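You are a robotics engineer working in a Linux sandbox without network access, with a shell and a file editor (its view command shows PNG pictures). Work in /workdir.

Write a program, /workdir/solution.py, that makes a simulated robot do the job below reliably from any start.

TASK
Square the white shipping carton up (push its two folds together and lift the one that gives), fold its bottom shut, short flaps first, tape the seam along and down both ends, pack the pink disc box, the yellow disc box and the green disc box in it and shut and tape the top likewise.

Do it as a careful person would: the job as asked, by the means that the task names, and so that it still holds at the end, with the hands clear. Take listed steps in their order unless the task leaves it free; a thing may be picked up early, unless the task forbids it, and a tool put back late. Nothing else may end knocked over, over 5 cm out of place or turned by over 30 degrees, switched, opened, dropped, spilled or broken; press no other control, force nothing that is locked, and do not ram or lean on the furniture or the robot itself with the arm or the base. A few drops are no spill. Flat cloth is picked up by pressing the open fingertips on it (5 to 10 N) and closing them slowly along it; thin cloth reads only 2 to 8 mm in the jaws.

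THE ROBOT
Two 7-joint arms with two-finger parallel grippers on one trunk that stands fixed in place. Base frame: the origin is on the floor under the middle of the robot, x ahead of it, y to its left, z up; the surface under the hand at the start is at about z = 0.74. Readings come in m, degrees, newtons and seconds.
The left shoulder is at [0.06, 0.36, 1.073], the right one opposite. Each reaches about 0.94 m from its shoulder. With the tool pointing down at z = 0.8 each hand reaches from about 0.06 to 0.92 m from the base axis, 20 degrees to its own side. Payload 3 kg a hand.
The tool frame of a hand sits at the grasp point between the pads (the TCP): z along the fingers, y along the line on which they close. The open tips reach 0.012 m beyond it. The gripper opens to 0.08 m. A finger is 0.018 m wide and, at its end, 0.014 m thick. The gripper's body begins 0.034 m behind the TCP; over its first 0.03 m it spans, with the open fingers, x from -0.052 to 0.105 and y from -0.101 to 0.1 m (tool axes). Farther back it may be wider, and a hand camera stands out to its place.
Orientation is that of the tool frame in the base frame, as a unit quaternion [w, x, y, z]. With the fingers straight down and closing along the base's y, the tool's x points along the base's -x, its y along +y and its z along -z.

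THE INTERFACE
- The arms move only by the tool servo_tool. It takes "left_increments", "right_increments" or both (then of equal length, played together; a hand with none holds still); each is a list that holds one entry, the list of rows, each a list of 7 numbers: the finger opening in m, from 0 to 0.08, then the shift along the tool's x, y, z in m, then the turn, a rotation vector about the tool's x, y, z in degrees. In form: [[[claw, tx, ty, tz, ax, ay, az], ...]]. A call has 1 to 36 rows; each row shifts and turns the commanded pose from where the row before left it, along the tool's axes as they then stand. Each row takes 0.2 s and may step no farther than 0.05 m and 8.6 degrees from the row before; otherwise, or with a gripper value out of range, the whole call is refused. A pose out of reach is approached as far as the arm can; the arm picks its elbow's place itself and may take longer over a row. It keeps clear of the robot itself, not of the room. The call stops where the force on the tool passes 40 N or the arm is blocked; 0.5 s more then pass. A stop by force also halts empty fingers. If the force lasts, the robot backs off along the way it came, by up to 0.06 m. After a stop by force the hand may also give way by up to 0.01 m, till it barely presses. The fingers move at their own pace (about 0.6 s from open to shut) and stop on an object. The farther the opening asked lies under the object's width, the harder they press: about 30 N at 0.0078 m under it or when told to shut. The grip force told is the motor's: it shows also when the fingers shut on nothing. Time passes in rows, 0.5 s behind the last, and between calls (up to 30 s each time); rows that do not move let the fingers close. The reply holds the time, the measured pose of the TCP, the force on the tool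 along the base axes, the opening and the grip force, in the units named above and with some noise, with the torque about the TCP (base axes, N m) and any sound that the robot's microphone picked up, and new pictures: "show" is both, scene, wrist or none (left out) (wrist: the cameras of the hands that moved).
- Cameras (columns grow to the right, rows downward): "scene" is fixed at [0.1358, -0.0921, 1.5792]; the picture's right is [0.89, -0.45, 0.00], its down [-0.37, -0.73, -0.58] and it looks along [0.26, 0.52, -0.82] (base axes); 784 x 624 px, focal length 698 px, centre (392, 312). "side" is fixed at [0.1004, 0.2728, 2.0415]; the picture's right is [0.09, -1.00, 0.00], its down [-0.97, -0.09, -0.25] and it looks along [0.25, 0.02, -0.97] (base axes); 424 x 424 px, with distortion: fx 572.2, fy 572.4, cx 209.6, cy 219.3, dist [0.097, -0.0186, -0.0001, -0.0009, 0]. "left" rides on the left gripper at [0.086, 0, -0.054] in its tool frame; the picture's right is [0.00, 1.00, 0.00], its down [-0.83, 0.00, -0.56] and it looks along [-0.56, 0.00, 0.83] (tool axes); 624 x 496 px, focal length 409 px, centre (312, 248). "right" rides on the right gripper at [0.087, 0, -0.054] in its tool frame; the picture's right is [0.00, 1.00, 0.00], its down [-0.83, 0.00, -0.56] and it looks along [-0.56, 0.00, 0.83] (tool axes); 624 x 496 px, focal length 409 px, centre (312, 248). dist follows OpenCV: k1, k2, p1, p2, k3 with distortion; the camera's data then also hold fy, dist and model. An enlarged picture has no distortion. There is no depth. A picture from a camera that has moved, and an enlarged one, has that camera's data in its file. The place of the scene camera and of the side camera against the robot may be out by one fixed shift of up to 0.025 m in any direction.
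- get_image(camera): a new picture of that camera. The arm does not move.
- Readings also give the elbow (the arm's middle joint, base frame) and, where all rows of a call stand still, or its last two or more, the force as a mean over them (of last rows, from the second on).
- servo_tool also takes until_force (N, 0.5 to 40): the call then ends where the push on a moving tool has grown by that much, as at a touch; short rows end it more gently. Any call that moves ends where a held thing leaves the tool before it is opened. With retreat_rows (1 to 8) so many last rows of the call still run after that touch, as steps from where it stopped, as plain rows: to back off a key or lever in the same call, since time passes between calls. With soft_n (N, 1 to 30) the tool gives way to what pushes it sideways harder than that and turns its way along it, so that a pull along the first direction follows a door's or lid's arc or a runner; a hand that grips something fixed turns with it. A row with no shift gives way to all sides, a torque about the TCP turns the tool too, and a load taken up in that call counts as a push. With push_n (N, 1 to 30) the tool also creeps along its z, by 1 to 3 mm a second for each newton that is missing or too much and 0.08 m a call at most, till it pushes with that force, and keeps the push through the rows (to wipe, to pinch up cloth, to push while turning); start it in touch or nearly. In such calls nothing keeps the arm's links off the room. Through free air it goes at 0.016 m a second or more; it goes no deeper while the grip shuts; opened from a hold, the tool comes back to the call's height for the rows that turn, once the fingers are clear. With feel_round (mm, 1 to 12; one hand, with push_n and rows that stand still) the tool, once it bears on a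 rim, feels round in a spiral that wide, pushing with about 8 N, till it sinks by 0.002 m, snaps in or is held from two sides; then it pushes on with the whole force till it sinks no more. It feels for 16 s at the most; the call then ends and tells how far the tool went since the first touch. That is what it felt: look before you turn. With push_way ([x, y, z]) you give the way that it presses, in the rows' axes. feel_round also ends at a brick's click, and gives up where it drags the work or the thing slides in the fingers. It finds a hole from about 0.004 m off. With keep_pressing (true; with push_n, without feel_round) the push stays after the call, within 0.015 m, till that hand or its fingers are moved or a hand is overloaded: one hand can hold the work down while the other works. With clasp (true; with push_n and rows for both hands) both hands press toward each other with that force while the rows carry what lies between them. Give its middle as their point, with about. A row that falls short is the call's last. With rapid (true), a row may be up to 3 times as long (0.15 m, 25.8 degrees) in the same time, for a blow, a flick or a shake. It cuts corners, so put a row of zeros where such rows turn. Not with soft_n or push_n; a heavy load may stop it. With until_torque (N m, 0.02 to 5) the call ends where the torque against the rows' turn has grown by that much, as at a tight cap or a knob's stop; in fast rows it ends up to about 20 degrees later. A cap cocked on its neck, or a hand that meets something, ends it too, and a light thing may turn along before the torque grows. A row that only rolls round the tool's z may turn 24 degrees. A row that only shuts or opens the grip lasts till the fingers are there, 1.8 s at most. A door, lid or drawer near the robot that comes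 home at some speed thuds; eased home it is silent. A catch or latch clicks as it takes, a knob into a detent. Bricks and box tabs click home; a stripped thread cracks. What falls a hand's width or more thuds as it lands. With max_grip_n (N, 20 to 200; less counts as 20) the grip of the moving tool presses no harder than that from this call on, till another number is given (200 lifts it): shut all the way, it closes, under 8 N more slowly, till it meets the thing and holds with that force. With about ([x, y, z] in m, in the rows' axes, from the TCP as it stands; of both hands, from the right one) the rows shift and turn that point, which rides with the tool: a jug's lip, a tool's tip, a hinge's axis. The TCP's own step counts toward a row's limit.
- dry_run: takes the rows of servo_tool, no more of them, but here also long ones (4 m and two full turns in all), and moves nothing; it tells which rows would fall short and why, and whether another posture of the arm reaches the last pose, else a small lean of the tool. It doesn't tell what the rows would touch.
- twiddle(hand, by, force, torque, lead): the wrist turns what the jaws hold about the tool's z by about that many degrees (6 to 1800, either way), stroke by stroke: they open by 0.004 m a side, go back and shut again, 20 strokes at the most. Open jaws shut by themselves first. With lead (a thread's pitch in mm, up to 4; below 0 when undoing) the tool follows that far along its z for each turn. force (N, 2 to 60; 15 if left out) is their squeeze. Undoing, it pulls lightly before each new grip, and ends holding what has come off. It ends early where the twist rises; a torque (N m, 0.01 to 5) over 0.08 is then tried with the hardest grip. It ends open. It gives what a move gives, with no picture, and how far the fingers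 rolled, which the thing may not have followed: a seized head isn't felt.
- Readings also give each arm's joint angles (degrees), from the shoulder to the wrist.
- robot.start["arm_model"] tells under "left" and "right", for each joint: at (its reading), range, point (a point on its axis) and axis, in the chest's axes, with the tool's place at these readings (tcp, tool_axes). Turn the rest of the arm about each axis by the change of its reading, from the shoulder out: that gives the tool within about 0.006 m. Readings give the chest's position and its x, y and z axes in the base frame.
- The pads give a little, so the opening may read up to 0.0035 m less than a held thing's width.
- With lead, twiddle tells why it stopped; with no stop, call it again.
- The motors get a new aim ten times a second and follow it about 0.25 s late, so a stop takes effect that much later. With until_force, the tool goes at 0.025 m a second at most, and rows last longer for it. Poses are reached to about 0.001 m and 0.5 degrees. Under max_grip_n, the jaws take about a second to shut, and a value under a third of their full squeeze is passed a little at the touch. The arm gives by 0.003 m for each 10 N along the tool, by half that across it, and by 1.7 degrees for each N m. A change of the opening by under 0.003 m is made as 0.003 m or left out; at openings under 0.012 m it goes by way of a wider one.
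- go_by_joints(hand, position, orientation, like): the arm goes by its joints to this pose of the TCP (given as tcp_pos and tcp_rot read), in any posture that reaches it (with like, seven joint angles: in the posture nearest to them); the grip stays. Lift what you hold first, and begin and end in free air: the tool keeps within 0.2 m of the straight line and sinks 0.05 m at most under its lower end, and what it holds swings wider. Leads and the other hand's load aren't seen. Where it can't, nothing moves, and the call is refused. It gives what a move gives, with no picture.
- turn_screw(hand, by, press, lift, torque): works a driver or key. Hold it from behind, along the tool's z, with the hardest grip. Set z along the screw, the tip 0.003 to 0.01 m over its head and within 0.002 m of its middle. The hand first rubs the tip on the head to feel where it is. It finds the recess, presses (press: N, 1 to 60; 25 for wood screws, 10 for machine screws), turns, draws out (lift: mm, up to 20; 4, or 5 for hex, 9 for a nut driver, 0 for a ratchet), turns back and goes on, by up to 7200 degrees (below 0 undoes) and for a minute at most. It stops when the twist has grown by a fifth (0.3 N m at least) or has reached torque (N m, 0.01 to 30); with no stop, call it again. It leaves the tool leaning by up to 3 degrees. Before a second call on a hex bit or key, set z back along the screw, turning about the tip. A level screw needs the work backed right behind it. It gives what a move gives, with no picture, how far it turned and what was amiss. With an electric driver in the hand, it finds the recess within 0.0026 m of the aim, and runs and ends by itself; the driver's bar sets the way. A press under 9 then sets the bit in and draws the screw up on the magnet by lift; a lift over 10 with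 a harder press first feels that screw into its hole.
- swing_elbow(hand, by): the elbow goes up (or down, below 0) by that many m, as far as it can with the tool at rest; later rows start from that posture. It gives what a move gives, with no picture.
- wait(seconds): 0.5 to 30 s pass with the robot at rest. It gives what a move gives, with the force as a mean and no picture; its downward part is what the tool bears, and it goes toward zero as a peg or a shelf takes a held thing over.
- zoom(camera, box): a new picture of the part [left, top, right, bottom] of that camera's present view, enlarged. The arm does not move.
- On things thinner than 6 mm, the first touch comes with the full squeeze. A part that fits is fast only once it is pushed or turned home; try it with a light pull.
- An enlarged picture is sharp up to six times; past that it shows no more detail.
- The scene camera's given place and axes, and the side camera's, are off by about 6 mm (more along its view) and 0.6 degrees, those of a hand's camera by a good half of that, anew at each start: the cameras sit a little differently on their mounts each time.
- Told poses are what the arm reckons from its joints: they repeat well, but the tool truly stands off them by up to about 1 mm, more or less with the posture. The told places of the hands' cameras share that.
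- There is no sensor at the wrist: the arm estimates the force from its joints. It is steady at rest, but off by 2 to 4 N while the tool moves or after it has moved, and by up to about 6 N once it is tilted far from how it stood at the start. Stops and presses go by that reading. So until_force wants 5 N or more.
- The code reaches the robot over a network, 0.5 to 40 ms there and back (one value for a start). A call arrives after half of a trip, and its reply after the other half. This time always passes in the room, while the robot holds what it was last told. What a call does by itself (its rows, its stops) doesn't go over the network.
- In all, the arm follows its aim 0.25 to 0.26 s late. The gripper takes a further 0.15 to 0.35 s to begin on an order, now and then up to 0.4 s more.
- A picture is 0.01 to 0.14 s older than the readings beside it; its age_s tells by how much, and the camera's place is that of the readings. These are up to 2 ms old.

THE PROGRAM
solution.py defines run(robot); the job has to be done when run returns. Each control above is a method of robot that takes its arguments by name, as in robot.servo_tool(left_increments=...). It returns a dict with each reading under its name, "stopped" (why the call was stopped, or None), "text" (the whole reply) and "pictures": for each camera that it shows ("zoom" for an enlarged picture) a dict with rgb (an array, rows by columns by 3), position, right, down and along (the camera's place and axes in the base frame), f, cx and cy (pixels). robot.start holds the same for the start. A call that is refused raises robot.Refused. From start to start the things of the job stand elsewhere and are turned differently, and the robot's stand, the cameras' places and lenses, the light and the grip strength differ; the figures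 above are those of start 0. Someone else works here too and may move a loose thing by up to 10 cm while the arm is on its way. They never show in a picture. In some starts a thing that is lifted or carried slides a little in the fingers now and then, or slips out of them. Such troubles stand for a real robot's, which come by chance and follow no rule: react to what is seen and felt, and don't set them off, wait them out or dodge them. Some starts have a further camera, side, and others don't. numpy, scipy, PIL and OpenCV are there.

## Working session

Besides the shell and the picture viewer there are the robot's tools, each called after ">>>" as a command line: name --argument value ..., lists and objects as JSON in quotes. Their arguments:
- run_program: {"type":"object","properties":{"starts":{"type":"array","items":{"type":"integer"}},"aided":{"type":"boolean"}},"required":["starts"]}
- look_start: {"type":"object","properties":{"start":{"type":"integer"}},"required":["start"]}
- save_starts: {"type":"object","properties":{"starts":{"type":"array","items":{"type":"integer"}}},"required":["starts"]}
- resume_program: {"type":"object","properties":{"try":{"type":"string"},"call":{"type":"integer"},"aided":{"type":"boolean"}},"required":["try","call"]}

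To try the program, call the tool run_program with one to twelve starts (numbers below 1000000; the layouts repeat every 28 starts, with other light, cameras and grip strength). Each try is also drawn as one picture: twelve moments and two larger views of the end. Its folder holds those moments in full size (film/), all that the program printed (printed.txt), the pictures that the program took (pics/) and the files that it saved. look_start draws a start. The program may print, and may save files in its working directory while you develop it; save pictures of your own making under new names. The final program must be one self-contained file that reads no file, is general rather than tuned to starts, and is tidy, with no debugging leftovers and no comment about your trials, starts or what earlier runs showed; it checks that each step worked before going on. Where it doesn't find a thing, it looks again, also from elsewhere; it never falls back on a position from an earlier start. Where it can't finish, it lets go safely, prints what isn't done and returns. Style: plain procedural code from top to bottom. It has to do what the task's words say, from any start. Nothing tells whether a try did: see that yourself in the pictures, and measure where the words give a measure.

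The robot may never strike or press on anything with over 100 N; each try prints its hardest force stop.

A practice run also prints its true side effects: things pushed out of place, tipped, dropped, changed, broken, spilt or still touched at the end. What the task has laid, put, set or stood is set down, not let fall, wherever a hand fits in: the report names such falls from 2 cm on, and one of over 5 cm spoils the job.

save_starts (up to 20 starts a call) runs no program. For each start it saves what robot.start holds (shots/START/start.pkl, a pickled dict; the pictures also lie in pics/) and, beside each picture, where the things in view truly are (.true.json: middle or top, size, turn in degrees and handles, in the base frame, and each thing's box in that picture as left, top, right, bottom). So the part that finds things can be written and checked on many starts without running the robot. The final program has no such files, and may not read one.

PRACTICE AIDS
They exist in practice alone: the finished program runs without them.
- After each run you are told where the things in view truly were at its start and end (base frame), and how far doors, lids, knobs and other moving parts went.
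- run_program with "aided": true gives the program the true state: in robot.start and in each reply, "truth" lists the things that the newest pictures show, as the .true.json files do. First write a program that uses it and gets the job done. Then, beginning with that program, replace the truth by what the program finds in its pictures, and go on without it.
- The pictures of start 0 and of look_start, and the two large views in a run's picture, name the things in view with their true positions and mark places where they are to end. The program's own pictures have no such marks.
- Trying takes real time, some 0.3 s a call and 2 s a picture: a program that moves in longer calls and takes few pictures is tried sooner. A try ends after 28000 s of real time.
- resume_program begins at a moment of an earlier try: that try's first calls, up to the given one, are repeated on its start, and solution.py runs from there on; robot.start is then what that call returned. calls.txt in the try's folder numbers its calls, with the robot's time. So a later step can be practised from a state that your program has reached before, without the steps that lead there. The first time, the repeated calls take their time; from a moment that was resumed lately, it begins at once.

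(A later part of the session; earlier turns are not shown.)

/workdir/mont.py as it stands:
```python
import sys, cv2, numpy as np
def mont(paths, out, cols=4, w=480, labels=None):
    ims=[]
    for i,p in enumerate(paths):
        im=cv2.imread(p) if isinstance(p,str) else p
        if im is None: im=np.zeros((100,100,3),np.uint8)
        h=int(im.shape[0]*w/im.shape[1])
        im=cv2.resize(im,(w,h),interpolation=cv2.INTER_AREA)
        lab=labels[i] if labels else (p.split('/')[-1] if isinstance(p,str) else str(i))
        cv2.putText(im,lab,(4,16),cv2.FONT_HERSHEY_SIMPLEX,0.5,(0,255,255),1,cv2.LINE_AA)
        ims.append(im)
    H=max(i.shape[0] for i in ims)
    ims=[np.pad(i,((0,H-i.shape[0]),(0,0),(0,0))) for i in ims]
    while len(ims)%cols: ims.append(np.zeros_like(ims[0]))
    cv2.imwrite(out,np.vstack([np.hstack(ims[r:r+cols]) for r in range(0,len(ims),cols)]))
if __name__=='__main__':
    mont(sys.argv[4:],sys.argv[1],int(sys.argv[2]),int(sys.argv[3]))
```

View /workdir/runs/120_start119/film.png

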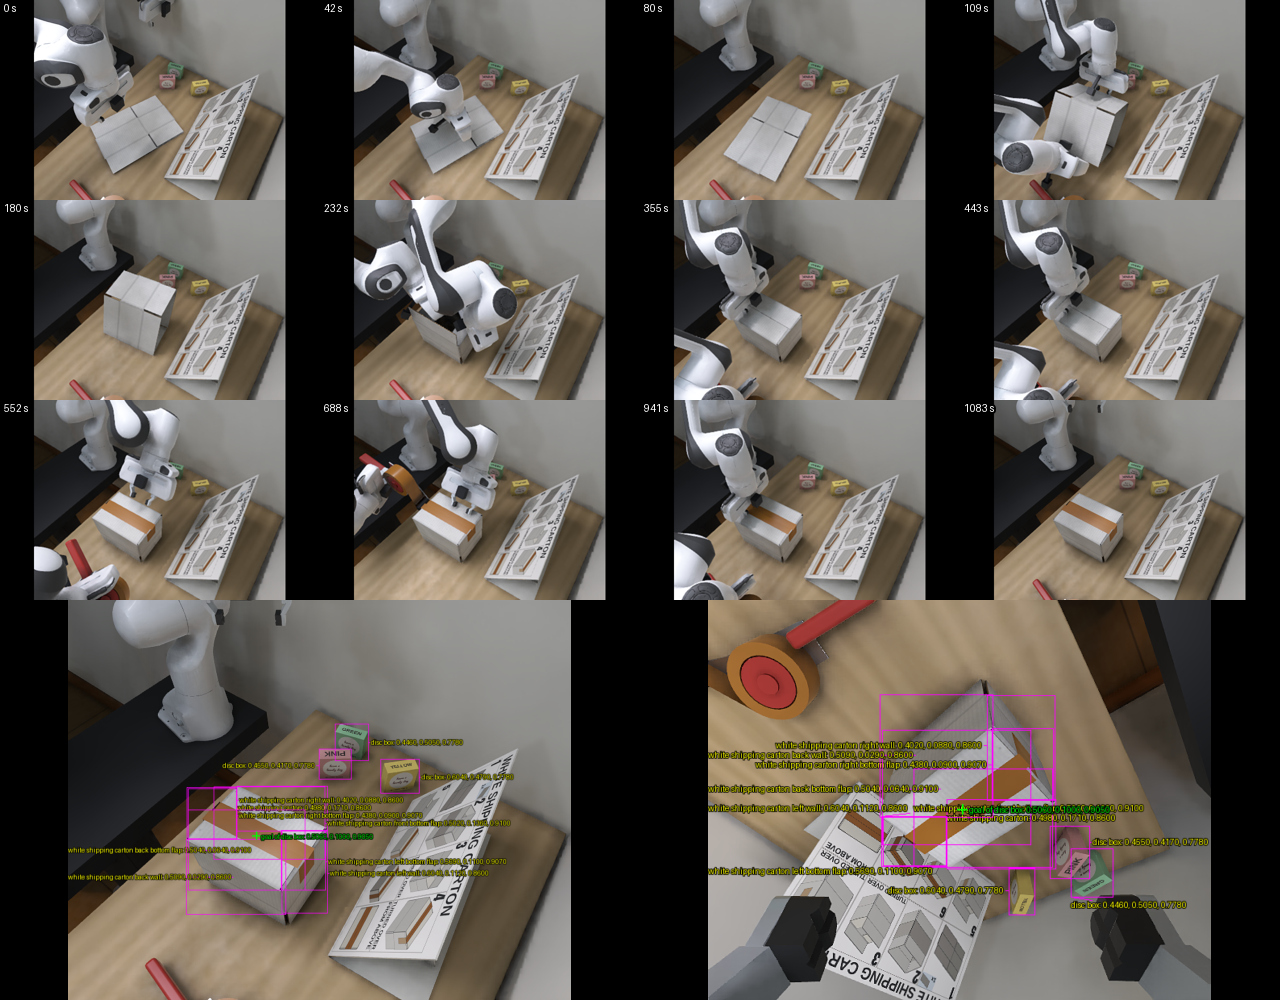

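View /workdir/runs/120_start120/film.png

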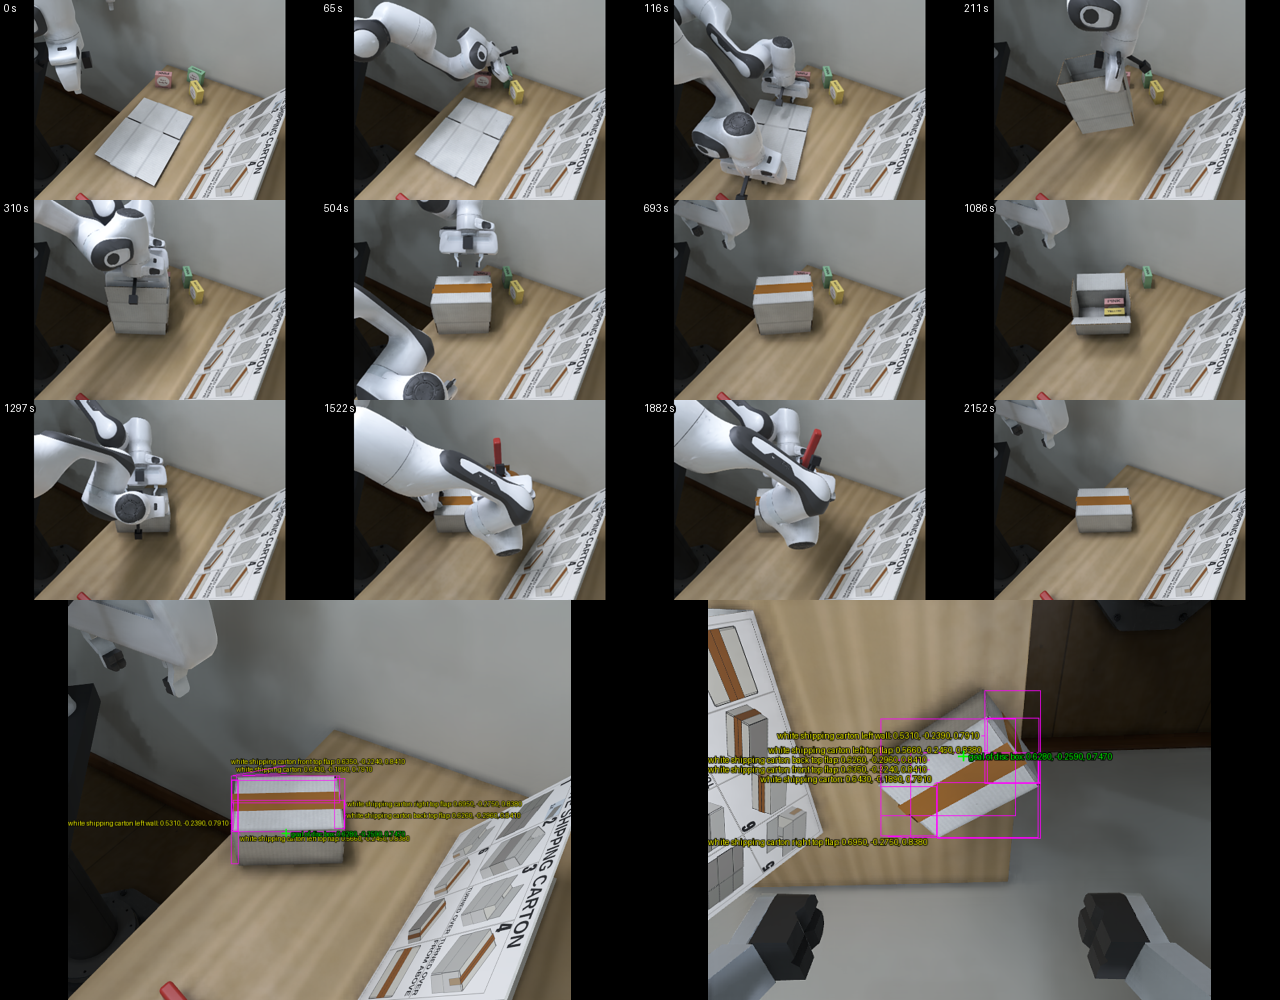

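```bash
cd /workdir && P=runs/120_start119/pics; Q=runs/120_start120/pics; ls $Q/*.png | xargs -n1 basename | sed -n 20,48p | tr '\n' ' '; python3 mont.py v/a.png 3 520 $P/270_left.png $P/275_left.png $P/499_left.png $Q/650_left.png $Q/651_right.png $Q/654_right.png
```

```text
079_left.png 080_right.png 085_left.png 086_right.png 099_left.png 100_right.png 105_left.png 106_right.png 112_left.png 113_right.png 128_left.png 129_right.png 134_left.png 135_right.png 151_left.png 152_right.png 153_left.png 154_right.png 160_left.png 164_right.png 230_left.png 231_right.png 235_right.png 236_left.png 237_right.png 243_left.png 245_left.png 246_right.png 253_right.png 
```

View /workdir/v/a.png

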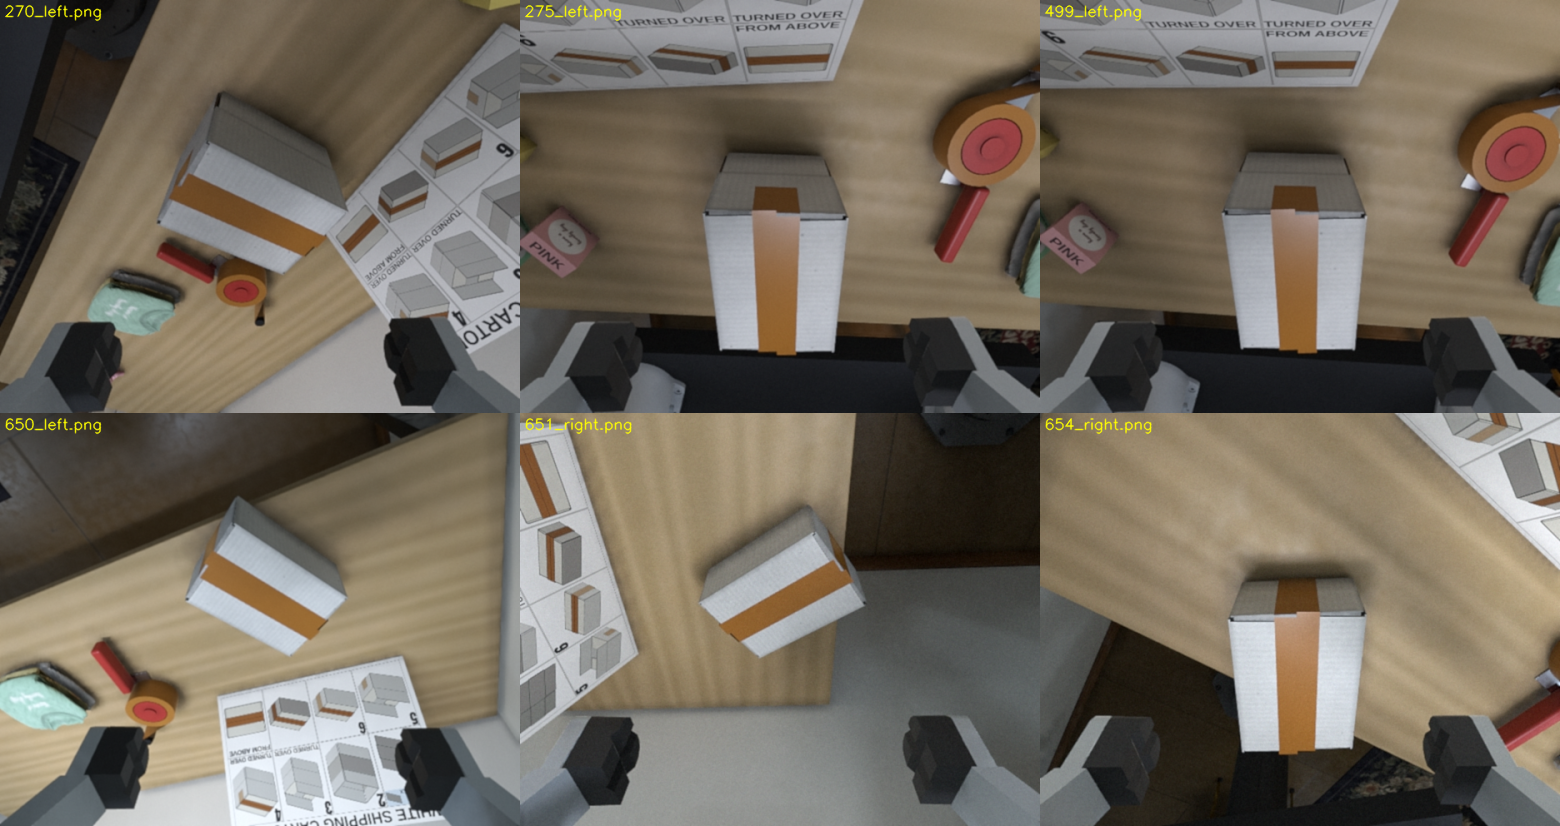

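```bash
cd /workdir && ls && wc -l src/*.py solution.py && grep -n "def shows_tape" -A60 src/job.py src/see.py | head -150
```

```text
__pycache__
b.sh
bx.sh
ed.py
fin.sh
geo.py
gv.py
kin.py
lay.py
lint.py
mk.sh
mkcache.py
mont.py
off.py
old
ortho.py
pics
rep.sh
runs
shots
show.sh
sim.py
solution.py
src
start0
t1.py
t10.py
t11.py
t12.py
t13.py
t14.py
t15.py
t16.py
t17.py
t18.py
t19.py
t2.py
t20.py
t21.py
t22.py
t23.py
t24.py
t25.py
t26.py
t27.py
t28.py
t29.py
t3.py
t30.py
t31.py
t32.py
t33.py
t34.py
t35.py
t36.py
t37.py
t38.py
t39.py
t4.py
t5.py
t6.py
t7.py
t8.py
t9.py
v
vis.py
     1 src/_r.py
   504 src/core.py
   113 src/dev.py
   132 src/find.py
     6 src/head.py
   613 src/job.py
   241 src/paths.py
   344 src/room.py
   363 src/see.py
    31 src/truth.py
    19 src/x1.py
     5 src/x2.py
  2166 solution.py
  4538 total
src/job.py:466:def shows_tape(views, points):
src/job.py-467-    tones = [lookup(view['tone'], project(view, points)) for view in views]
src/job.py-468-    print('     tape', [round(float(np.mean(tone[:, :2].sum(1) > 0.5)), 2) for tone in tones])  # dev
src/job.py-469-    return any(np.mean(tone[:, :2].sum(1) > 0.5) > 0.75 for tone in tones)
src/job.py-470-
src/job.py-471-
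src/job.py-472-def is_taped(packed):
src/job.py-473-    """There is tape along the seam, as low as the flaps lie when they are flat, and down each end that a hand can look at."""
src/job.py-474-    see_carton(S['form'], opened(carton(), 0, 90, 90))
src/job.py-475-    views, top = S['views'], rim_height(packed) + 0.001
src/job.py-476-    pose = refine(views, SHAPES[S['form']], opened(carton(), 0, 90, 90), (6, 4, 3))
src/job.py-477-    if not shows_tape(views, placed(lattice(np.linspace(-0.095, 0.095, 20), (-0.008, 0.008), [top]), pose)):
src/job.py-478-        return False
src/job.py-479-    S['at'][S['form']] = pose
src/job.py-480-    for end in (-1, 1):
src/job.py-481-        points = placed(lattice([end * (LENGTH + 0.001)], (-0.008, 0, 0.008), top - np.linspace(0.008, 0.028, 5)), pose)
src/job.py-482-        if end > 0 or not shows_tape(views, points):
src/job.py-483-            closer = look_at(points.mean(0), -end * heading(pose[2]), 62, 0.36)
src/job.py-484-            if closer and not shows_tape(closer, points):
src/job.py-485-                return False
src/job.py-486-    return True
src/job.py-487-
src/job.py-488-
src/job.py-489-# ---------------------------------------------------------------- packing
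src/job.py-490-
src/job.py-491-def right_box(name):
src/job.py-492-    """Stands a fallen box up again."""
src/job.py-493-    def go(_):
src/job.py-494-        options = righting_paths(name)
src/job.py-495-        return options[reach(hand, *([backed(path[0], PEEK)] + path for _, path in options))]
src/job.py-496-
src/job.py-497-    hand = S['lead']
src/job.py-498-    goal, (grasp, *swing) = approach(name, go, hand)
src/job.py-499-    print('   shift: right', name, I(S['at'][name] * (1e3, 1e3, 1)), I(goal * (1e3, 1e3, 1)))  # dev
src/job.py-500-    lower_onto(name, hand, grasp)
src/job.py-501-    grip(hand, 0.072, 0.078, name + ' box')
src/job.py-502-    S['held'][hand] = S[hand]
src/job.py-503-    work(**{hand: swing[:-1]}, step=0.012, turn=5)
src/job.py-504-    S['held'][hand], S['at'][name] = swing[-1], goal
src/job.py-505-    put_back(hand)
src/job.py-506-
src/job.py-507-
src/job.py-508-def pack(colour):
src/job.py-509-    """Takes a box by its faces, a little off its middle, and stands it in the carton."""
src/job.py-510-    def go(box):
src/job.py-511-        grasps = [grasp for _, grasp in easy_grasps(colour, box)]
src/job.py-512-        whole_ways = [[grasp, above(hand, grasp), above(hand, put), put] for grasp in grasps]
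src/job.py-513-        return grasps[reach(hand, *whole_ways, *([grasp] for grasp in grasps)) % len(grasps)]
src/job.py-514-
src/job.py-515-    hand = S['lead']
src/job.py-516-    for _ in range(6):
src/job.py-517-        name = find_upright_or_fallen(colour)
src/job.py-518-        if name == colour and easy_grasps(name, S['at'][name]):
src/job.py-519-            break
src/job.py-520-        if name != colour and righting_paths(name):
src/job.py-521-            right_box(name)
src/job.py-522-        else:
src/job.py-523-            shift_box(name, placed(slab(LENGTH, WIDTH, 0.04), carton()))
src/job.py-524-    else:
src/job.py-525-        raise Snag('the %s box cannot be taken' % colour)
src/job.py-526-    put = slot_pose(carton(), S['slots'][0])
```

```bash
cd /workdir && cat src/job.py
```

```text
# ---------------------------------------------------------------- taking hold and letting go

def grip(hand, least, most, what, squeeze=200):
    if not least < set_jaws(hand, 0.0, squeeze) < most:
        raise Snag('the %s does not sit in the hand' % what)


def withdraw(hand, opening, by=0.05):
    set_jaws(hand, opening)
    S['held'].pop(hand, None)
    work(**{hand: backed(S[hand], by)}, step=0.01)


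def put_back(hand):
    """Sets what the hand holds down where it was taken."""
    home = S['held'][hand]
    if np.linalg.norm((S[hand][0] - home[0])[:2]) > 0.01:
        reach(hand, [home])
    if not servo(**{hand: raised(home, 0.03)}, step=0.012):
        servo(**{hand: raised(home, -0.004)}, step=0.003, until_force=6)
    pause(1)
    note('down', hand)  # dev
    if 'gun place' in S and jaws(hand) > 0.015:
        S['at']['tape gun'] = S.pop('gun place')
    withdraw(hand, float(np.clip(jaws(hand) + 0.02, 0.05, 0.08)))


def let_go():
    """Sets down what the hands hold, and takes them up. A hand that holds the carton down is the last to leave."""
    pause(1)
    for hand in HANDS:
        sync(hand)
        if jaws(hand) < 0.015:
            S['held'].pop(hand, None)
    for hand in list(S['held']):
        servo(**{hand: above(hand, S[hand])}, step=0.01)
    for hand in HANDS:
        if hand not in S['held'] and S[hand][2] == 0:
            if jaws(hand) > 0.0012:
                servo(**{hand: shifted(hand, -0.04 * Z)}, step=0.004, until_force=6)
            servo(**{hand: S[hand][:2] + (min(jaws(hand) + 0.015, 0.08),)}, hold=3)
        servo(**{hand: shifted(hand, 0.015 * (Z - S[hand][1][:, 2]))}, step=0.005)
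    for hand in HANDS:
        servo(**{hand: above(hand, S[hand])}, step=0.015)
    for hand in list(S['held']):
        put_back(hand)


# ---------------------------------------------------------------- making room

def carried_along(pose, start, end):
    """Where a hand's pose goes if it rides on a thing that goes from start to end."""
    turn = rot(Z, end[2] - start[2])
    return placed(0 * Z, end) + turn @ (pose[0] - placed(0 * Z, start)), turn @ pose[1], pose[2]


def lower_onto(name, hand, grasp, peek=None):
    """Makes the grasp true by where the hand sees the thing from nearby, and feels its way to it:
    along the fingers, or straight down if it has looked from another pose."""
    move(**{hand: peek or backed(grasp, PEEK)}, step=0.025)
    seen = seen_again(name, hand)
    if seen is None:
        raise Snag('the %s is not where it was' % name)
    grasp, S['at'][name] = carried_along(grasp, S['at'][name], seen), seen
    for aside in (0, 0.0025, -0.0025, 0.005, -0.005):
        tried = moved(grasp, aside * grasp[1][:, 1])
        hover = raised(tried, 0.045) if peek else backed(tried, 0.033)
        move(**{hand: hover}, step=0.015)
        servo(**{hand: tried}, step=0.005, until_force=7)
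        if np.linalg.norm(S[hand][0] - tried[0]) < 0.007:
            return
        print('     !! felt', I(measured(hand)[0] * 1e3))  # dev
        work(**{hand: hover}, step=0.008)
    raise Snag('the fingers do not get round the %s' % name)


def drag(hand, path):
    """Open fingertips press on a thing and take it along the path."""
    move(**{hand: raised(path[0], 0.012)}, step=0.02)
    free = force(hand)[2]
    for depth in np.arange(0.003, 0.014, 0.002):
        work(**{hand: raised(path[0], -depth)}, step=0.005, hold=2)
        if force(hand)[2] - free > 8:
            break
    work(**{hand: [raised(pose, -depth) for pose in path]}, step=0.007, turn=3, hold=2)
    work(**{hand: shifted(hand, 0.03 * Z)}, step=0.01)


def slide_box(name, kept_clear):
    """Slides a box to a place where it is in nobody's way and easy to grasp. Tells whether there was such a way."""
    def go(_):
        options = sliding_paths(name, kept_clear)
        return options[reach(hand, *(path for _, path in options))]

    hand = S['lead']
    find_again(name, True)
    if not sliding_paths(name, kept_clear):
        return False
    goal, (peek, hold, there) = approach(name, go, hand)
    print('   shift', name, I(S['at'][name] * (1e3, 1e3, 1)), I(goal * (1e3, 1e3, 1)), 'askew %d' % wrap(azimuth(hold[1][:, 0]) - S['at'][name][2], 180))  # dev
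    if name in COLOURS:
        lower_onto(name, hand, hold)
        grip(hand, 0.027, 0.078, name + ' box')
        there = there[:2] + (0.0,)
        work(**{hand: [raised(S[hand], 0.003), raised(there, 0.003), there]}, step=0.006, turn=4)
        withdraw(hand, hold[2])
    else:
        move(**{hand: peek}, step=0.025)
        drag(hand, [hold, there])
    S['at'][name] = goal
    find_again(name, True)
    return True


def shift_box(name, kept_clear):
    """Slides a box; if need be, after the boxes beside it that leave the hand no room. Tells whether it could."""
    if slide_box(name, kept_clear):
        return True
    others = other_things(name)
    for _, hold in itertools.islice(sliding_holds(name, [other for other in others if other not in BOXES]), 3):
        beside = [other for other in others if other in BOXES and room(way_down(hold), [other]) < 0.014]
        if beside and all(slide_box(other, np.vstack([kept_clear, way_down(hold)])) for other in beside):
            return slide_box(name, kept_clear)
    return False


def drag_flat_carton(goal, gain):
    """Open fingertips press on the carton's middle and take it along. They turn farther than it is to turn, as it lags."""
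    def go(flat):
        route = drag_route(flat, goal)
        print('   route', *[I(at * (1e3, 1e3, 1)) for at in route])  # dev
        paths = [[tip_at(placed(0.012 * Z, at), frame(-Z, heading(flat[2] + turn + gain * (at[2] - flat[2]))), 0.08)
                  for at in route] for turn in (90, 270)]
        return reach_either([(hand, path) for hand in HANDS[::-1] for path in paths])

    drag(*approach('flat carton', go, *HANDS))
    see_carton('flat carton', goal)


def clear_places():
    """Chooses where to work and where to square the carton up, and slides boxes out of the way; round one that cannot be slid
    it chooses anew. Gives the flat carton's place, and the points that must stay free."""
    movable = list(COLOURS)
    for _ in range(4):
        S['work'] = choose_work_place(movable)
        print('   work', I(S['work'] * (1e3, 1e3, 1)), S['dbg'])  # dev
        goal = choose_flat_place(carton(), S['work'], movable)
        print('   flat', I(goal * (1e3, 1e3, 1)), S['dbg'])  # dev
        needed = np.vstack([work_sweep(S['work']), flat_sweep(goal), dragging_sweep(carton(), goal)])
        movable = [colour for colour in movable if room(needed, [colour]) > 0.014 or shift_box(colour, needed)]
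        if room(needed, COLOURS) > 0.005:
            return goal, needed
    raise Snag('the boxes leave no room for the work')


def lay_out():
    """Makes room, fetches far boxes while the way to them is free, and brings the flat carton to its place."""
    goal, needed = clear_places()
    for colour in COLOURS:
        if beyond_reach(S['at'][colour]) > 0.07:
            shift_box(colour, needed)
    gain = 1.1
    for _ in range(6):
        if same_place(carton(), goal, 0.012, 5):
            return
        asked = wrap(goal[2] - carton()[2])
        drag_flat_carton(goal, gain)
        if abs(asked) > 8:
            gain = np.clip(gain / max(1 - wrap(goal[2] - carton()[2]) / asked, 0.1), 1, 2)
    raise Snag('the flat carton does not come to its place')


# ---------------------------------------------------------------- squaring the carton up and turning it over

def square_up():
    """Pushes the folds together and lifts them, well past square, as the card springs back. Leaves it on a short wall."""
    def go(flat):
        wide = [raised(pose, 0.012) for pose in fold_poses(flat, 2, 0, -0.024, 0)]
        reach_both([[first] + path[::5] for first, path in zip(wide, fold_paths(flat, OPENING))])
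        return flat, wide

    flat, wide = approach('flat carton', go, *HANDS)
    opening, aside = fold_paths(flat, OPENING), heading(flat[2] + 90)
    move(*wide, step=0.02)
    work(*(raised(path[0], 0.004) for path in opening), step=0.004)
    work(opening[0][0], opening[1][0], step=0.001)
    work(*opening, hold=2)
    pause(30)
    pause(15)
    work(*fold_paths(flat, EASING))
    work(shifted('left', 0.03 * (Z + aside)), shifted('right', 0.03 * Z - 0.02 * aside), step=0.006)


def is_squared():
    return see_carton('lying sleeve', lying_pose(carton()))


def stand_up(shut):
    """Pinches a long flap of the lying carton, and stands the carton at the work place with that end on top."""
    def go(lying):
        return reach_either(standing_paths(lying, S['work'], shut))

    hand, (before, pinch, *swing, off) = approach(S['form'], go, *HANDS)
    print('   stand', hand, round(90 - np.degrees(np.arccos(-pinch[1][2, 2]))))  # dev
    move(**{hand: before})
    work(**{hand: pinch}, step=0.01)
    grip(hand, 0.0012, 0.006, 'flap')
    work(**{hand: swing}, step=0.008, turn=4, hold=2)
    set_jaws(hand, 0.04)
    work(**{hand: off}, step=0.01)


def stands(shut):
    return see_carton(standing_form(shut), opened(S['work'], 0 if shut else 5))


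def standing_form(shut):
    return 'standing carton' if shut else 'standing sleeve'


def tip_over():
    """Takes the carton between both hands and lays it on its far end, with its mouth toward the robot."""
    pose, place, slopes = carton(), lying_place(S['work']), (50, 65)
    steep = slopes[reach_both(*(tipping_outline(pose, place, steep) for steep in slopes), dislike=1.5)]
    print('   steep', steep)  # dev
    work(*clasping_paths(pose, steep), step=0.01, until_force=10)
    work(*clasp_poses(pose, pose, 0, 0, -0.008, steep), step=0.008, hold=3)
    free = force('left') - force('right')
    for press in np.arange(0.002, 0.013, 0.0015):
        work(*clasp_poses(pose, pose, 0, 0, press, steep), step=0.004, hold=3)
        if (force('left') - force('right') - free) @ heading(pose[2] + 90) > 22:
            break
    else:
        raise Snag('the carton is not between the hands')
    work(*tipping_paths(pose, place, press, steep), step=0.006, turn=3, hold=2)
    work(*clasp_poses(pose, place, 90, 0, -0.025, steep), step=0.006)


def lies():
    return see_carton('lying carton', opened(lying_place(S['work'])))


# ---------------------------------------------------------------- folding the flaps

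SHORT_FLAPS, LONG_FLAPS = [4, 5], [6, 7]


def fold_short_flaps(packed):
    """Folds both at once, so that the carton stays where it is, and holds them past level till the creases have set."""
    def go(pose):
        far, near = (short_flap_path(pose, packed, end, 100 if packed else 105) for end in (1, -1))
        options = [led(far, near), led(near, far)]
        return options[reach_both(*([path[::5] for path in paths] for paths in options))]

    left, right = approach(S['form'], go, *HANDS)
    move(left[0], right[0], step=0.02)
    work(left, right)
    note('shorts', 'left', 'right')  # dev
    pause(20)
    work(left[:8:-1], right[:8:-1])


def short_flaps_folded(_):
    see_carton(S['form'], np.r_[carton()[:4], 62, 62, carton()[LONG_FLAPS]], *SHORT_FLAPS)
    return carton()[SHORT_FLAPS].min() > 35


def fold_long_flaps(packed):
    """The lead hand keeps the short flaps down till the first long flap lies on them, and then folds the second."""
    def go(pose):
        keeping, second, first = long_flap_paths(pose, packed)
        reach_both(led(keeping[:1] + keeping + [second[0], second[-1]], first[:1] + first[-1:] * 5))
        return keeping, second, first, heading(pose[2] + 90)

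    keeping, second, first, aside = approach(S['form'], go, *HANDS)
    move(*led(raised(keeping[0], 0.056), first[0]), step=0.02)
    work(*led(keeping[0], None), step=0.006, hold=2)
    work(*led(None, first), step=0.004)
    note('A', 'left', 'right')  # dev
    work(*led(keeping[1:] + second[:1], None), step=0.02)
    work(*led(second, None), step=0.004)
    work(*led(raised(second[-1], -0.0035), raised(first[-1], -0.0035)), hold=2)
    note('longs', 'left', 'right')  # dev
    pause(20)
    work(*led(second[:-7:-1], first[:-7:-1]), step=0.01)
    work(shifted('left', 0.02 * (Z + aside)), shifted('right', 0.02 * (Z - aside)), step=0.01)


def long_flaps_folded(_):
    see_carton(S['form'], opened(carton(), 0, 80, 50), *LONG_FLAPS)
    return carton()[LONG_FLAPS].min() > 30


def spread_long_flaps():
    """Bends both long flaps outward, so that the hand can go down to the rim between them."""
    def go(pose):
        paths = spreading_paths(pose)
        reach_both([path[::5] for path in paths])
        return paths

    paths = approach(S['form'], go, *HANDS)
    move(*(raised(path[0], 0.03) for path in paths), step=0.02)
    work(*paths, step=0.006, hold=10)
    work(*([path[4], path[3], raised(path[3], 0.06)] for path in paths), step=0.01)


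def long_flaps_spread():
    see_carton(S['form'], opened(carton(), 0, 0, -58), *LONG_FLAPS)
    return carton()[LONG_FLAPS].max() < -40


# ---------------------------------------------------------------- taping

def roll(top, ahead, *keys):
    """Takes the roller through these places (way, height, lean). Gives what was heard."""
    before = len(S['heard'])
    work(right=[rolling(top, ahead, *key) for key in keys], step=0.004, turn=3, hold=3)
    S['log'] += ' %s:%s%s' % (I(np.array(keys[-1][:2]) * 1e3).replace('-', ''), I([force('right') @ ahead] if abs(keys[-1][0]) > 0.1 else [force('right')[2]]), ('g%d' % (jaws('right') * 1e4 % 100) if jaws('right') > 0.022 else '') + ''.join(w[0].upper() for w in S['heard'][before:]))  # dev
    if not 0.018 < jaws('right') < 0.03:
        raise Snag('the tape gun does not sit in the hand')
    return S['heard'][before:]


def tape_is_cut():
    return [sound for sound in S['heard'] if sound in ('rip', 'snap')][-1:] == ['snap']


def press_on(top, ahead, key, inward, free):
    """Takes the roller to a place, and inward from there till tape is heard to come off or it presses hard. Gives that place."""
    key, inward = np.array(key), np.array(inward)
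    for _ in range(16):
        if 'rip' in roll(top, ahead, key) or (force('right') - free[0]) @ (inward[0] * ahead - inward[1] * Z) > 8 \
                or jaws('right') > free[1] + 0.001:
            return key
        key[:2] += 0.0015 * inward
    raise Snag('the roller does not meet the carton')


def tape_wall(top, ahead, way, heights, lean):
    roll(top, ahead, (way, heights[0], lean))
    free, inward = (force('right'), jaws('right')), -np.sign(way)
    for height in heights:
        way = press_on(top, ahead, (way, height, lean), (inward, 0), free)[0]
    return way


def run_tape(top, ahead, holding):
    """Up the far end, along the seam and down the near end, where tipping the gun back cuts the tape."""
    S['log'] = '   '  # dev
    move(right=[rolling(top, ahead, -0.13, 0.03, 5), rolling(top, ahead, -0.126, DOWN, 5)], step=0.01)
    way = tape_wall(top, ahead, -0.119, WALL_HEIGHTS[::-1], 5)
    roll(top, ahead, (way - 0.004, 0.005, 5), (way, 0.016, 5), (-0.094, 0.016, 3))
    free = force('right'), jaws('right')
    height = press_on(top, ahead, (-0.094, 0.0135, 3), (0, -1), free)[1] - 0.001
    for way in (-0.078, -0.055, -0.03, 0, 0.03, 0.06, 0.094):
        roll(top, ahead, (way, height, np.interp(way, (-0.094, 0, 0.094), (3, -18, 34))))
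        height += np.clip(0.0002 * (force('right')[2] - free[0][2] - 8), -0.001, 0.002)
        if way == 0:
            work(left=holding[1:5], step=0.02)
            work(left=holding[5], step=0.004, hold=2)
    roll(top, ahead, (0.103, height + 0.002, 42), (0.114, 0.01, 56), (0.121, 0.002, 70))
    way = tape_wall(top, ahead, 0.119, WALL_HEIGHTS, 76)
    for lean in range(44, 11, -4):
        if tape_is_cut() or 'snap' in roll(top, ahead, (way + 0.001, DOWN, lean)):
            break
    print(S.pop('log'))  # dev
    work(right=[rolling(top, ahead, 0.135, DOWN + 0.008, lean), rolling(top, ahead, 0.145, 0.06, lean)], step=0.012)


def take_gun(grasp):
    """Takes the gun by the handle with a finger against the roll, which keeps it from turning in the hand."""
    lower_onto('tape gun', 'right', grasp, gun_peek('tape gun', S['at']['tape gun'], grasp))
    work(right=shifted('right', 0.011 * heading(S['at']['tape gun'][2])), step=0.002, hold=1)
    grip('right', 0.019, 0.025, 'tape gun')
    S['held']['right'] = carried_along(S['right'], S['at']['tape gun'], S.setdefault('gun place', S['at']['tape gun']))
    work(right=raised(S['right'], 0.02), step=0.005)
    gun_check()  # dev
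    work(right=raised(S['right'], 0.06), step=0.012)


def tape_seam(packed):
    def go(pose):
        top, ahead, left = site(pose, rim_height(packed) + 0.0015)
        grasp, holding = gun_grasp(S['at']['tape gun']), holding_path(pose, packed)
        beside = [rolling(top - 0.03 * left, ahead, 0.02, 0.05, 5), rolling(top - 0.14 * left, ahead, -0.05, 0.035, 10)]
        reach_both((holding[:1] * 5 + holding + holding[-1:] * 7,
                    [grasp, raised(grasp, 0.08), beside[1]] + taping_path(pose, packed) + beside + [raised(grasp, 0.08)]))
        return top, ahead, grasp, holding, beside

    return_gun()
    find_again('tape gun')
    top, ahead, grasp, holding, beside = approach(S['form'], go, 'left')
    move(left=raised(holding[0], 0.06))
    work(left=holding[0], step=0.005, hold=2)
    take_gun(grasp)
    move(right=beside[1], step=0.02, turn=4)
    run_tape(top, ahead, holding)
    work(left=raised(holding[-1], 0.06), step=0.01)
    work(right=beside + [raised(S['held']['right'], 0.08)], step=0.02, turn=4)
    put_back('right')


def drag_gun(name):
    def go(_):
        goal = handier_place(name)
        print('   shift gun', I(_ * (1e3, 1e3, 1)), I(goal * (1e3, 1e3, 1)))  # dev
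        paths = dragging_paths(name, goal)
        return paths[reach('right', *paths)]

    drag('right', approach(name, go, 'right'))


def topple_gun(name):
    def go(_):
        paths = toppling_paths(name)
        return paths[reach('right', *paths)]

    grasp, *way = approach(name, go, 'right')
    print('   shift: topple', name, I(S['at'][name] * (1e3, 1e3, 1)))  # dev
    move(right=raised(grasp, 0.05), step=0.02)
    work(right=grasp, step=0.006, until_force=10)
    grip('right', 0.042, 0.06, 'tape gun')
    work(right=way[:2], step=0.015, turn=6)
    work(right=way[2:], step=0.008, turn=4, hold=2)
    withdraw('right', 0.08)
    S['at'][name] = S['gun place']


def turn_gun_over(name, path):
    (grasp, *up), (touching, *down) = path[:-7], path[-7:]
    lower_onto(name, 'right', grasp, gun_peek(name, S['at'][name], grasp))
    grip('right', 0.016, 0.025, 'tape gun', squeeze=20)
    work(right=up, step=0.008, turn=4, hold=3)
    servo(right=raised(touching, -0.04), step=0.004, until_force=5)
    work(right=down, step=0.008, turn=4, hold=2)
    withdraw('right', 0.046)
    S['at'][name] = S['gun place']


def return_gun():
    """Takes the gun back to its place if it has slipped from the hand."""
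    def go(gun):
        paths = returning_paths(name, gun)
        return paths[reach('right', *paths)]

    for _ in range(8):
        if 'gun place' not in S:
            return
        name = find_upright_or_fallen('tape gun')
        if name == 'tape gun' and same_place(S['at'][name], S['gun place'], 0.02, 12):
            del S['gun place']
        elif name in ON_EDGE:
            topple_gun(name)
        elif not returning_paths(name, S['at'][name]):
            drag_gun(name)
        elif name == 'tape gun':
            take_gun(approach(name, go, 'right')[0])
            put_back('right')
        else:
            turn_gun_over(name, approach(name, go, 'right'))
    raise Snag('the tape gun does not come back to its place')


def shows_tape(views, points):
    tones = [lookup(view['tone'], project(view, points)) for view in views]
    print('     tape', [round(float(np.mean(tone[:, :2].sum(1) > 0.5)), 2) for tone in tones])  # dev
    return any(np.mean(tone[:, :2].sum(1) > 0.5) > 0.75 for tone in tones)


def is_taped(packed):
    """There is tape along the seam, as low as the flaps lie when they are flat, and down each end that a hand can look at."""
    see_carton(S['form'], opened(carton(), 0, 90, 90))
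    views, top = S['views'], rim_height(packed) + 0.001
    pose = refine(views, SHAPES[S['form']], opened(carton(), 0, 90, 90), (6, 4, 3))
    if not shows_tape(views, placed(lattice(np.linspace(-0.095, 0.095, 20), (-0.008, 0.008), [top]), pose)):
        return False
    S['at'][S['form']] = pose
    for end in (-1, 1):
        points = placed(lattice([end * (LENGTH + 0.001)], (-0.008, 0, 0.008), top - np.linspace(0.008, 0.028, 5)), pose)
        if end > 0 or not shows_tape(views, points):
            closer = look_at(points.mean(0), -end * heading(pose[2]), 62, 0.36)
            if closer and not shows_tape(closer, points):
                return False
    return True


# ---------------------------------------------------------------- packing

def right_box(name):
    """Stands a fallen box up again."""
    def go(_):
        options = righting_paths(name)
        return options[reach(hand, *([backed(path[0], PEEK)] + path for _, path in options))]

    hand = S['lead']
    goal, (grasp, *swing) = approach(name, go, hand)
    print('   shift: right', name, I(S['at'][name] * (1e3, 1e3, 1)), I(goal * (1e3, 1e3, 1)))  # dev
    lower_onto(name, hand, grasp)
    grip(hand, 0.072, 0.078, name + ' box')
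    S['held'][hand] = S[hand]
    work(**{hand: swing[:-1]}, step=0.012, turn=5)
    S['held'][hand], S['at'][name] = swing[-1], goal
    put_back(hand)


def pack(colour):
    """Takes a box by its faces, a little off its middle, and stands it in the carton."""
    def go(box):
        grasps = [grasp for _, grasp in easy_grasps(colour, box)]
        whole_ways = [[grasp, above(hand, grasp), above(hand, put), put] for grasp in grasps]
        return grasps[reach(hand, *whole_ways, *([grasp] for grasp in grasps)) % len(grasps)]

    hand = S['lead']
    for _ in range(6):
        name = find_upright_or_fallen(colour)
        if name == colour and easy_grasps(name, S['at'][name]):
            break
        if name != colour and righting_paths(name):
            right_box(name)
        else:
            shift_box(name, placed(slab(LENGTH, WIDTH, 0.04), carton()))
    else:
        raise Snag('the %s box cannot be taken' % colour)
    put = slot_pose(carton(), S['slots'][0])
    lower_onto(colour, hand, approach(colour, go, hand))
    grip(hand, 0.028, 0.035, colour + ' box')
    S['held'][hand] = S[hand]
    work(**{hand: above(hand, S[hand])}, step=0.015)
    reach(hand, [put])
    move(**{hand: raised(put, 0.17)}, step=0.02)
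    if seen_again(S['form'], HANDS[hand == 'left']) is None:
        put = slot_pose(find_again(S['form']), S['slots'][0])
        move(**{hand: raised(put, 0.17)}, step=0.02, turn=6)
    servo(**{hand: put}, step=0.006, until_force=8)
    S['slots'] = S['slots'][1:] + S['slots'][:1]
    note('in', hand)  # dev
    if S[hand][0][2] > put[0][2] + 0.025:
        raise Snag('the %s box does not go in' % colour)
    withdraw(hand, 0.037, 0.11)


def shows_inside(views, colour):
    points = placed(slab(LENGTH - 0.02, WIDTH - 0.015, 0.08), carton())
    print('     inside', [round(float(np.mean(likeness(lookup(view['tone'], project(view, points)), colour) > 0.4)), 2) for view in views])  # dev
    return any(np.mean(likeness(lookup(view['tone'], project(view, points)), colour) > 0.4) > 0.03 for view in views)


def is_packed(colour):
    see_carton(S['form'], carton())
    middle, ahead, _ = site(carton(), 0.05)
    if not (shows_inside(S['views'], colour) or shows_inside(look_at(middle, ahead, 80), colour)):
        return False
    forget(colour, 'fallen ' + colour)
    return True


# ---------------------------------------------------------------- the job

STEPS = [('look the table over', survey, None), ('bring the flat carton within reach', lay_out, None),
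         ('square the carton up', square_up, is_squared), ('stand it bottom up', stand_up, stands, False),
         ('fold the short bottom flaps', fold_short_flaps, short_flaps_folded, False),
         ('fold the long bottom flaps', fold_long_flaps, long_flaps_folded, False),
         ('tape the bottom', tape_seam, is_taped, False), ('put the tape gun back', return_gun, None),
         ('lay the carton down', tip_over, lies), ('stand it upright', stand_up, stands, True),
         ('spread the long top flaps', spread_long_flaps, long_flaps_spread),
         *[('pack the %s box' % colour, pack, is_packed, colour) for colour in COLOURS],
         ('fold the short top flaps', fold_short_flaps, short_flaps_folded, True),
         ('fold the long top flaps', fold_long_flaps, long_flaps_folded, True),
         ('tape the top', tape_seam, is_taped, True), ('put the tape gun back', return_gun, None)]


def carry_out(words, action, check, *arguments):
    """Does a step, and again if it has not worked. Tells whether it is done."""
    if not mark(words): return False  # dev
    for _ in range(5):
        try:
            try:
                action(*arguments)
            except (Snag, S['robot'].Refused) as snag:
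                print('Trouble while trying to %s: %s.' % (words, snag))
                trouble()  # dev
                let_go()
                if check is None:
                    continue
            if check is None or check(*arguments):
                return True
            print('It has not worked to %s.' % words)
        except (Snag, S['robot'].Refused) as snag:
            print('Cannot go on: %s.' % snag)
            return False
    return False


def run(robot):
    begin(robot)
    to_do = list(STEPS)
    RESUMING(robot, to_do)  # dev
    try:
        while to_do and carry_out(*to_do[0]):
            del to_do[0]
    except Exception as error:
        print('Cannot go on: %r.' % error)
        CRASHED()  # dev
    try:
        if to_do:
            let_go()
        if 'work' in S:
            park(*HANDS)
    except (Snag, robot.Refused) as snag:
        print('The hands stay where they are: %s.' % snag)
    print('Not done: %s.' % '; '.join(words for words, *_ in to_do) if to_do else 'The carton is packed and taped.')
```

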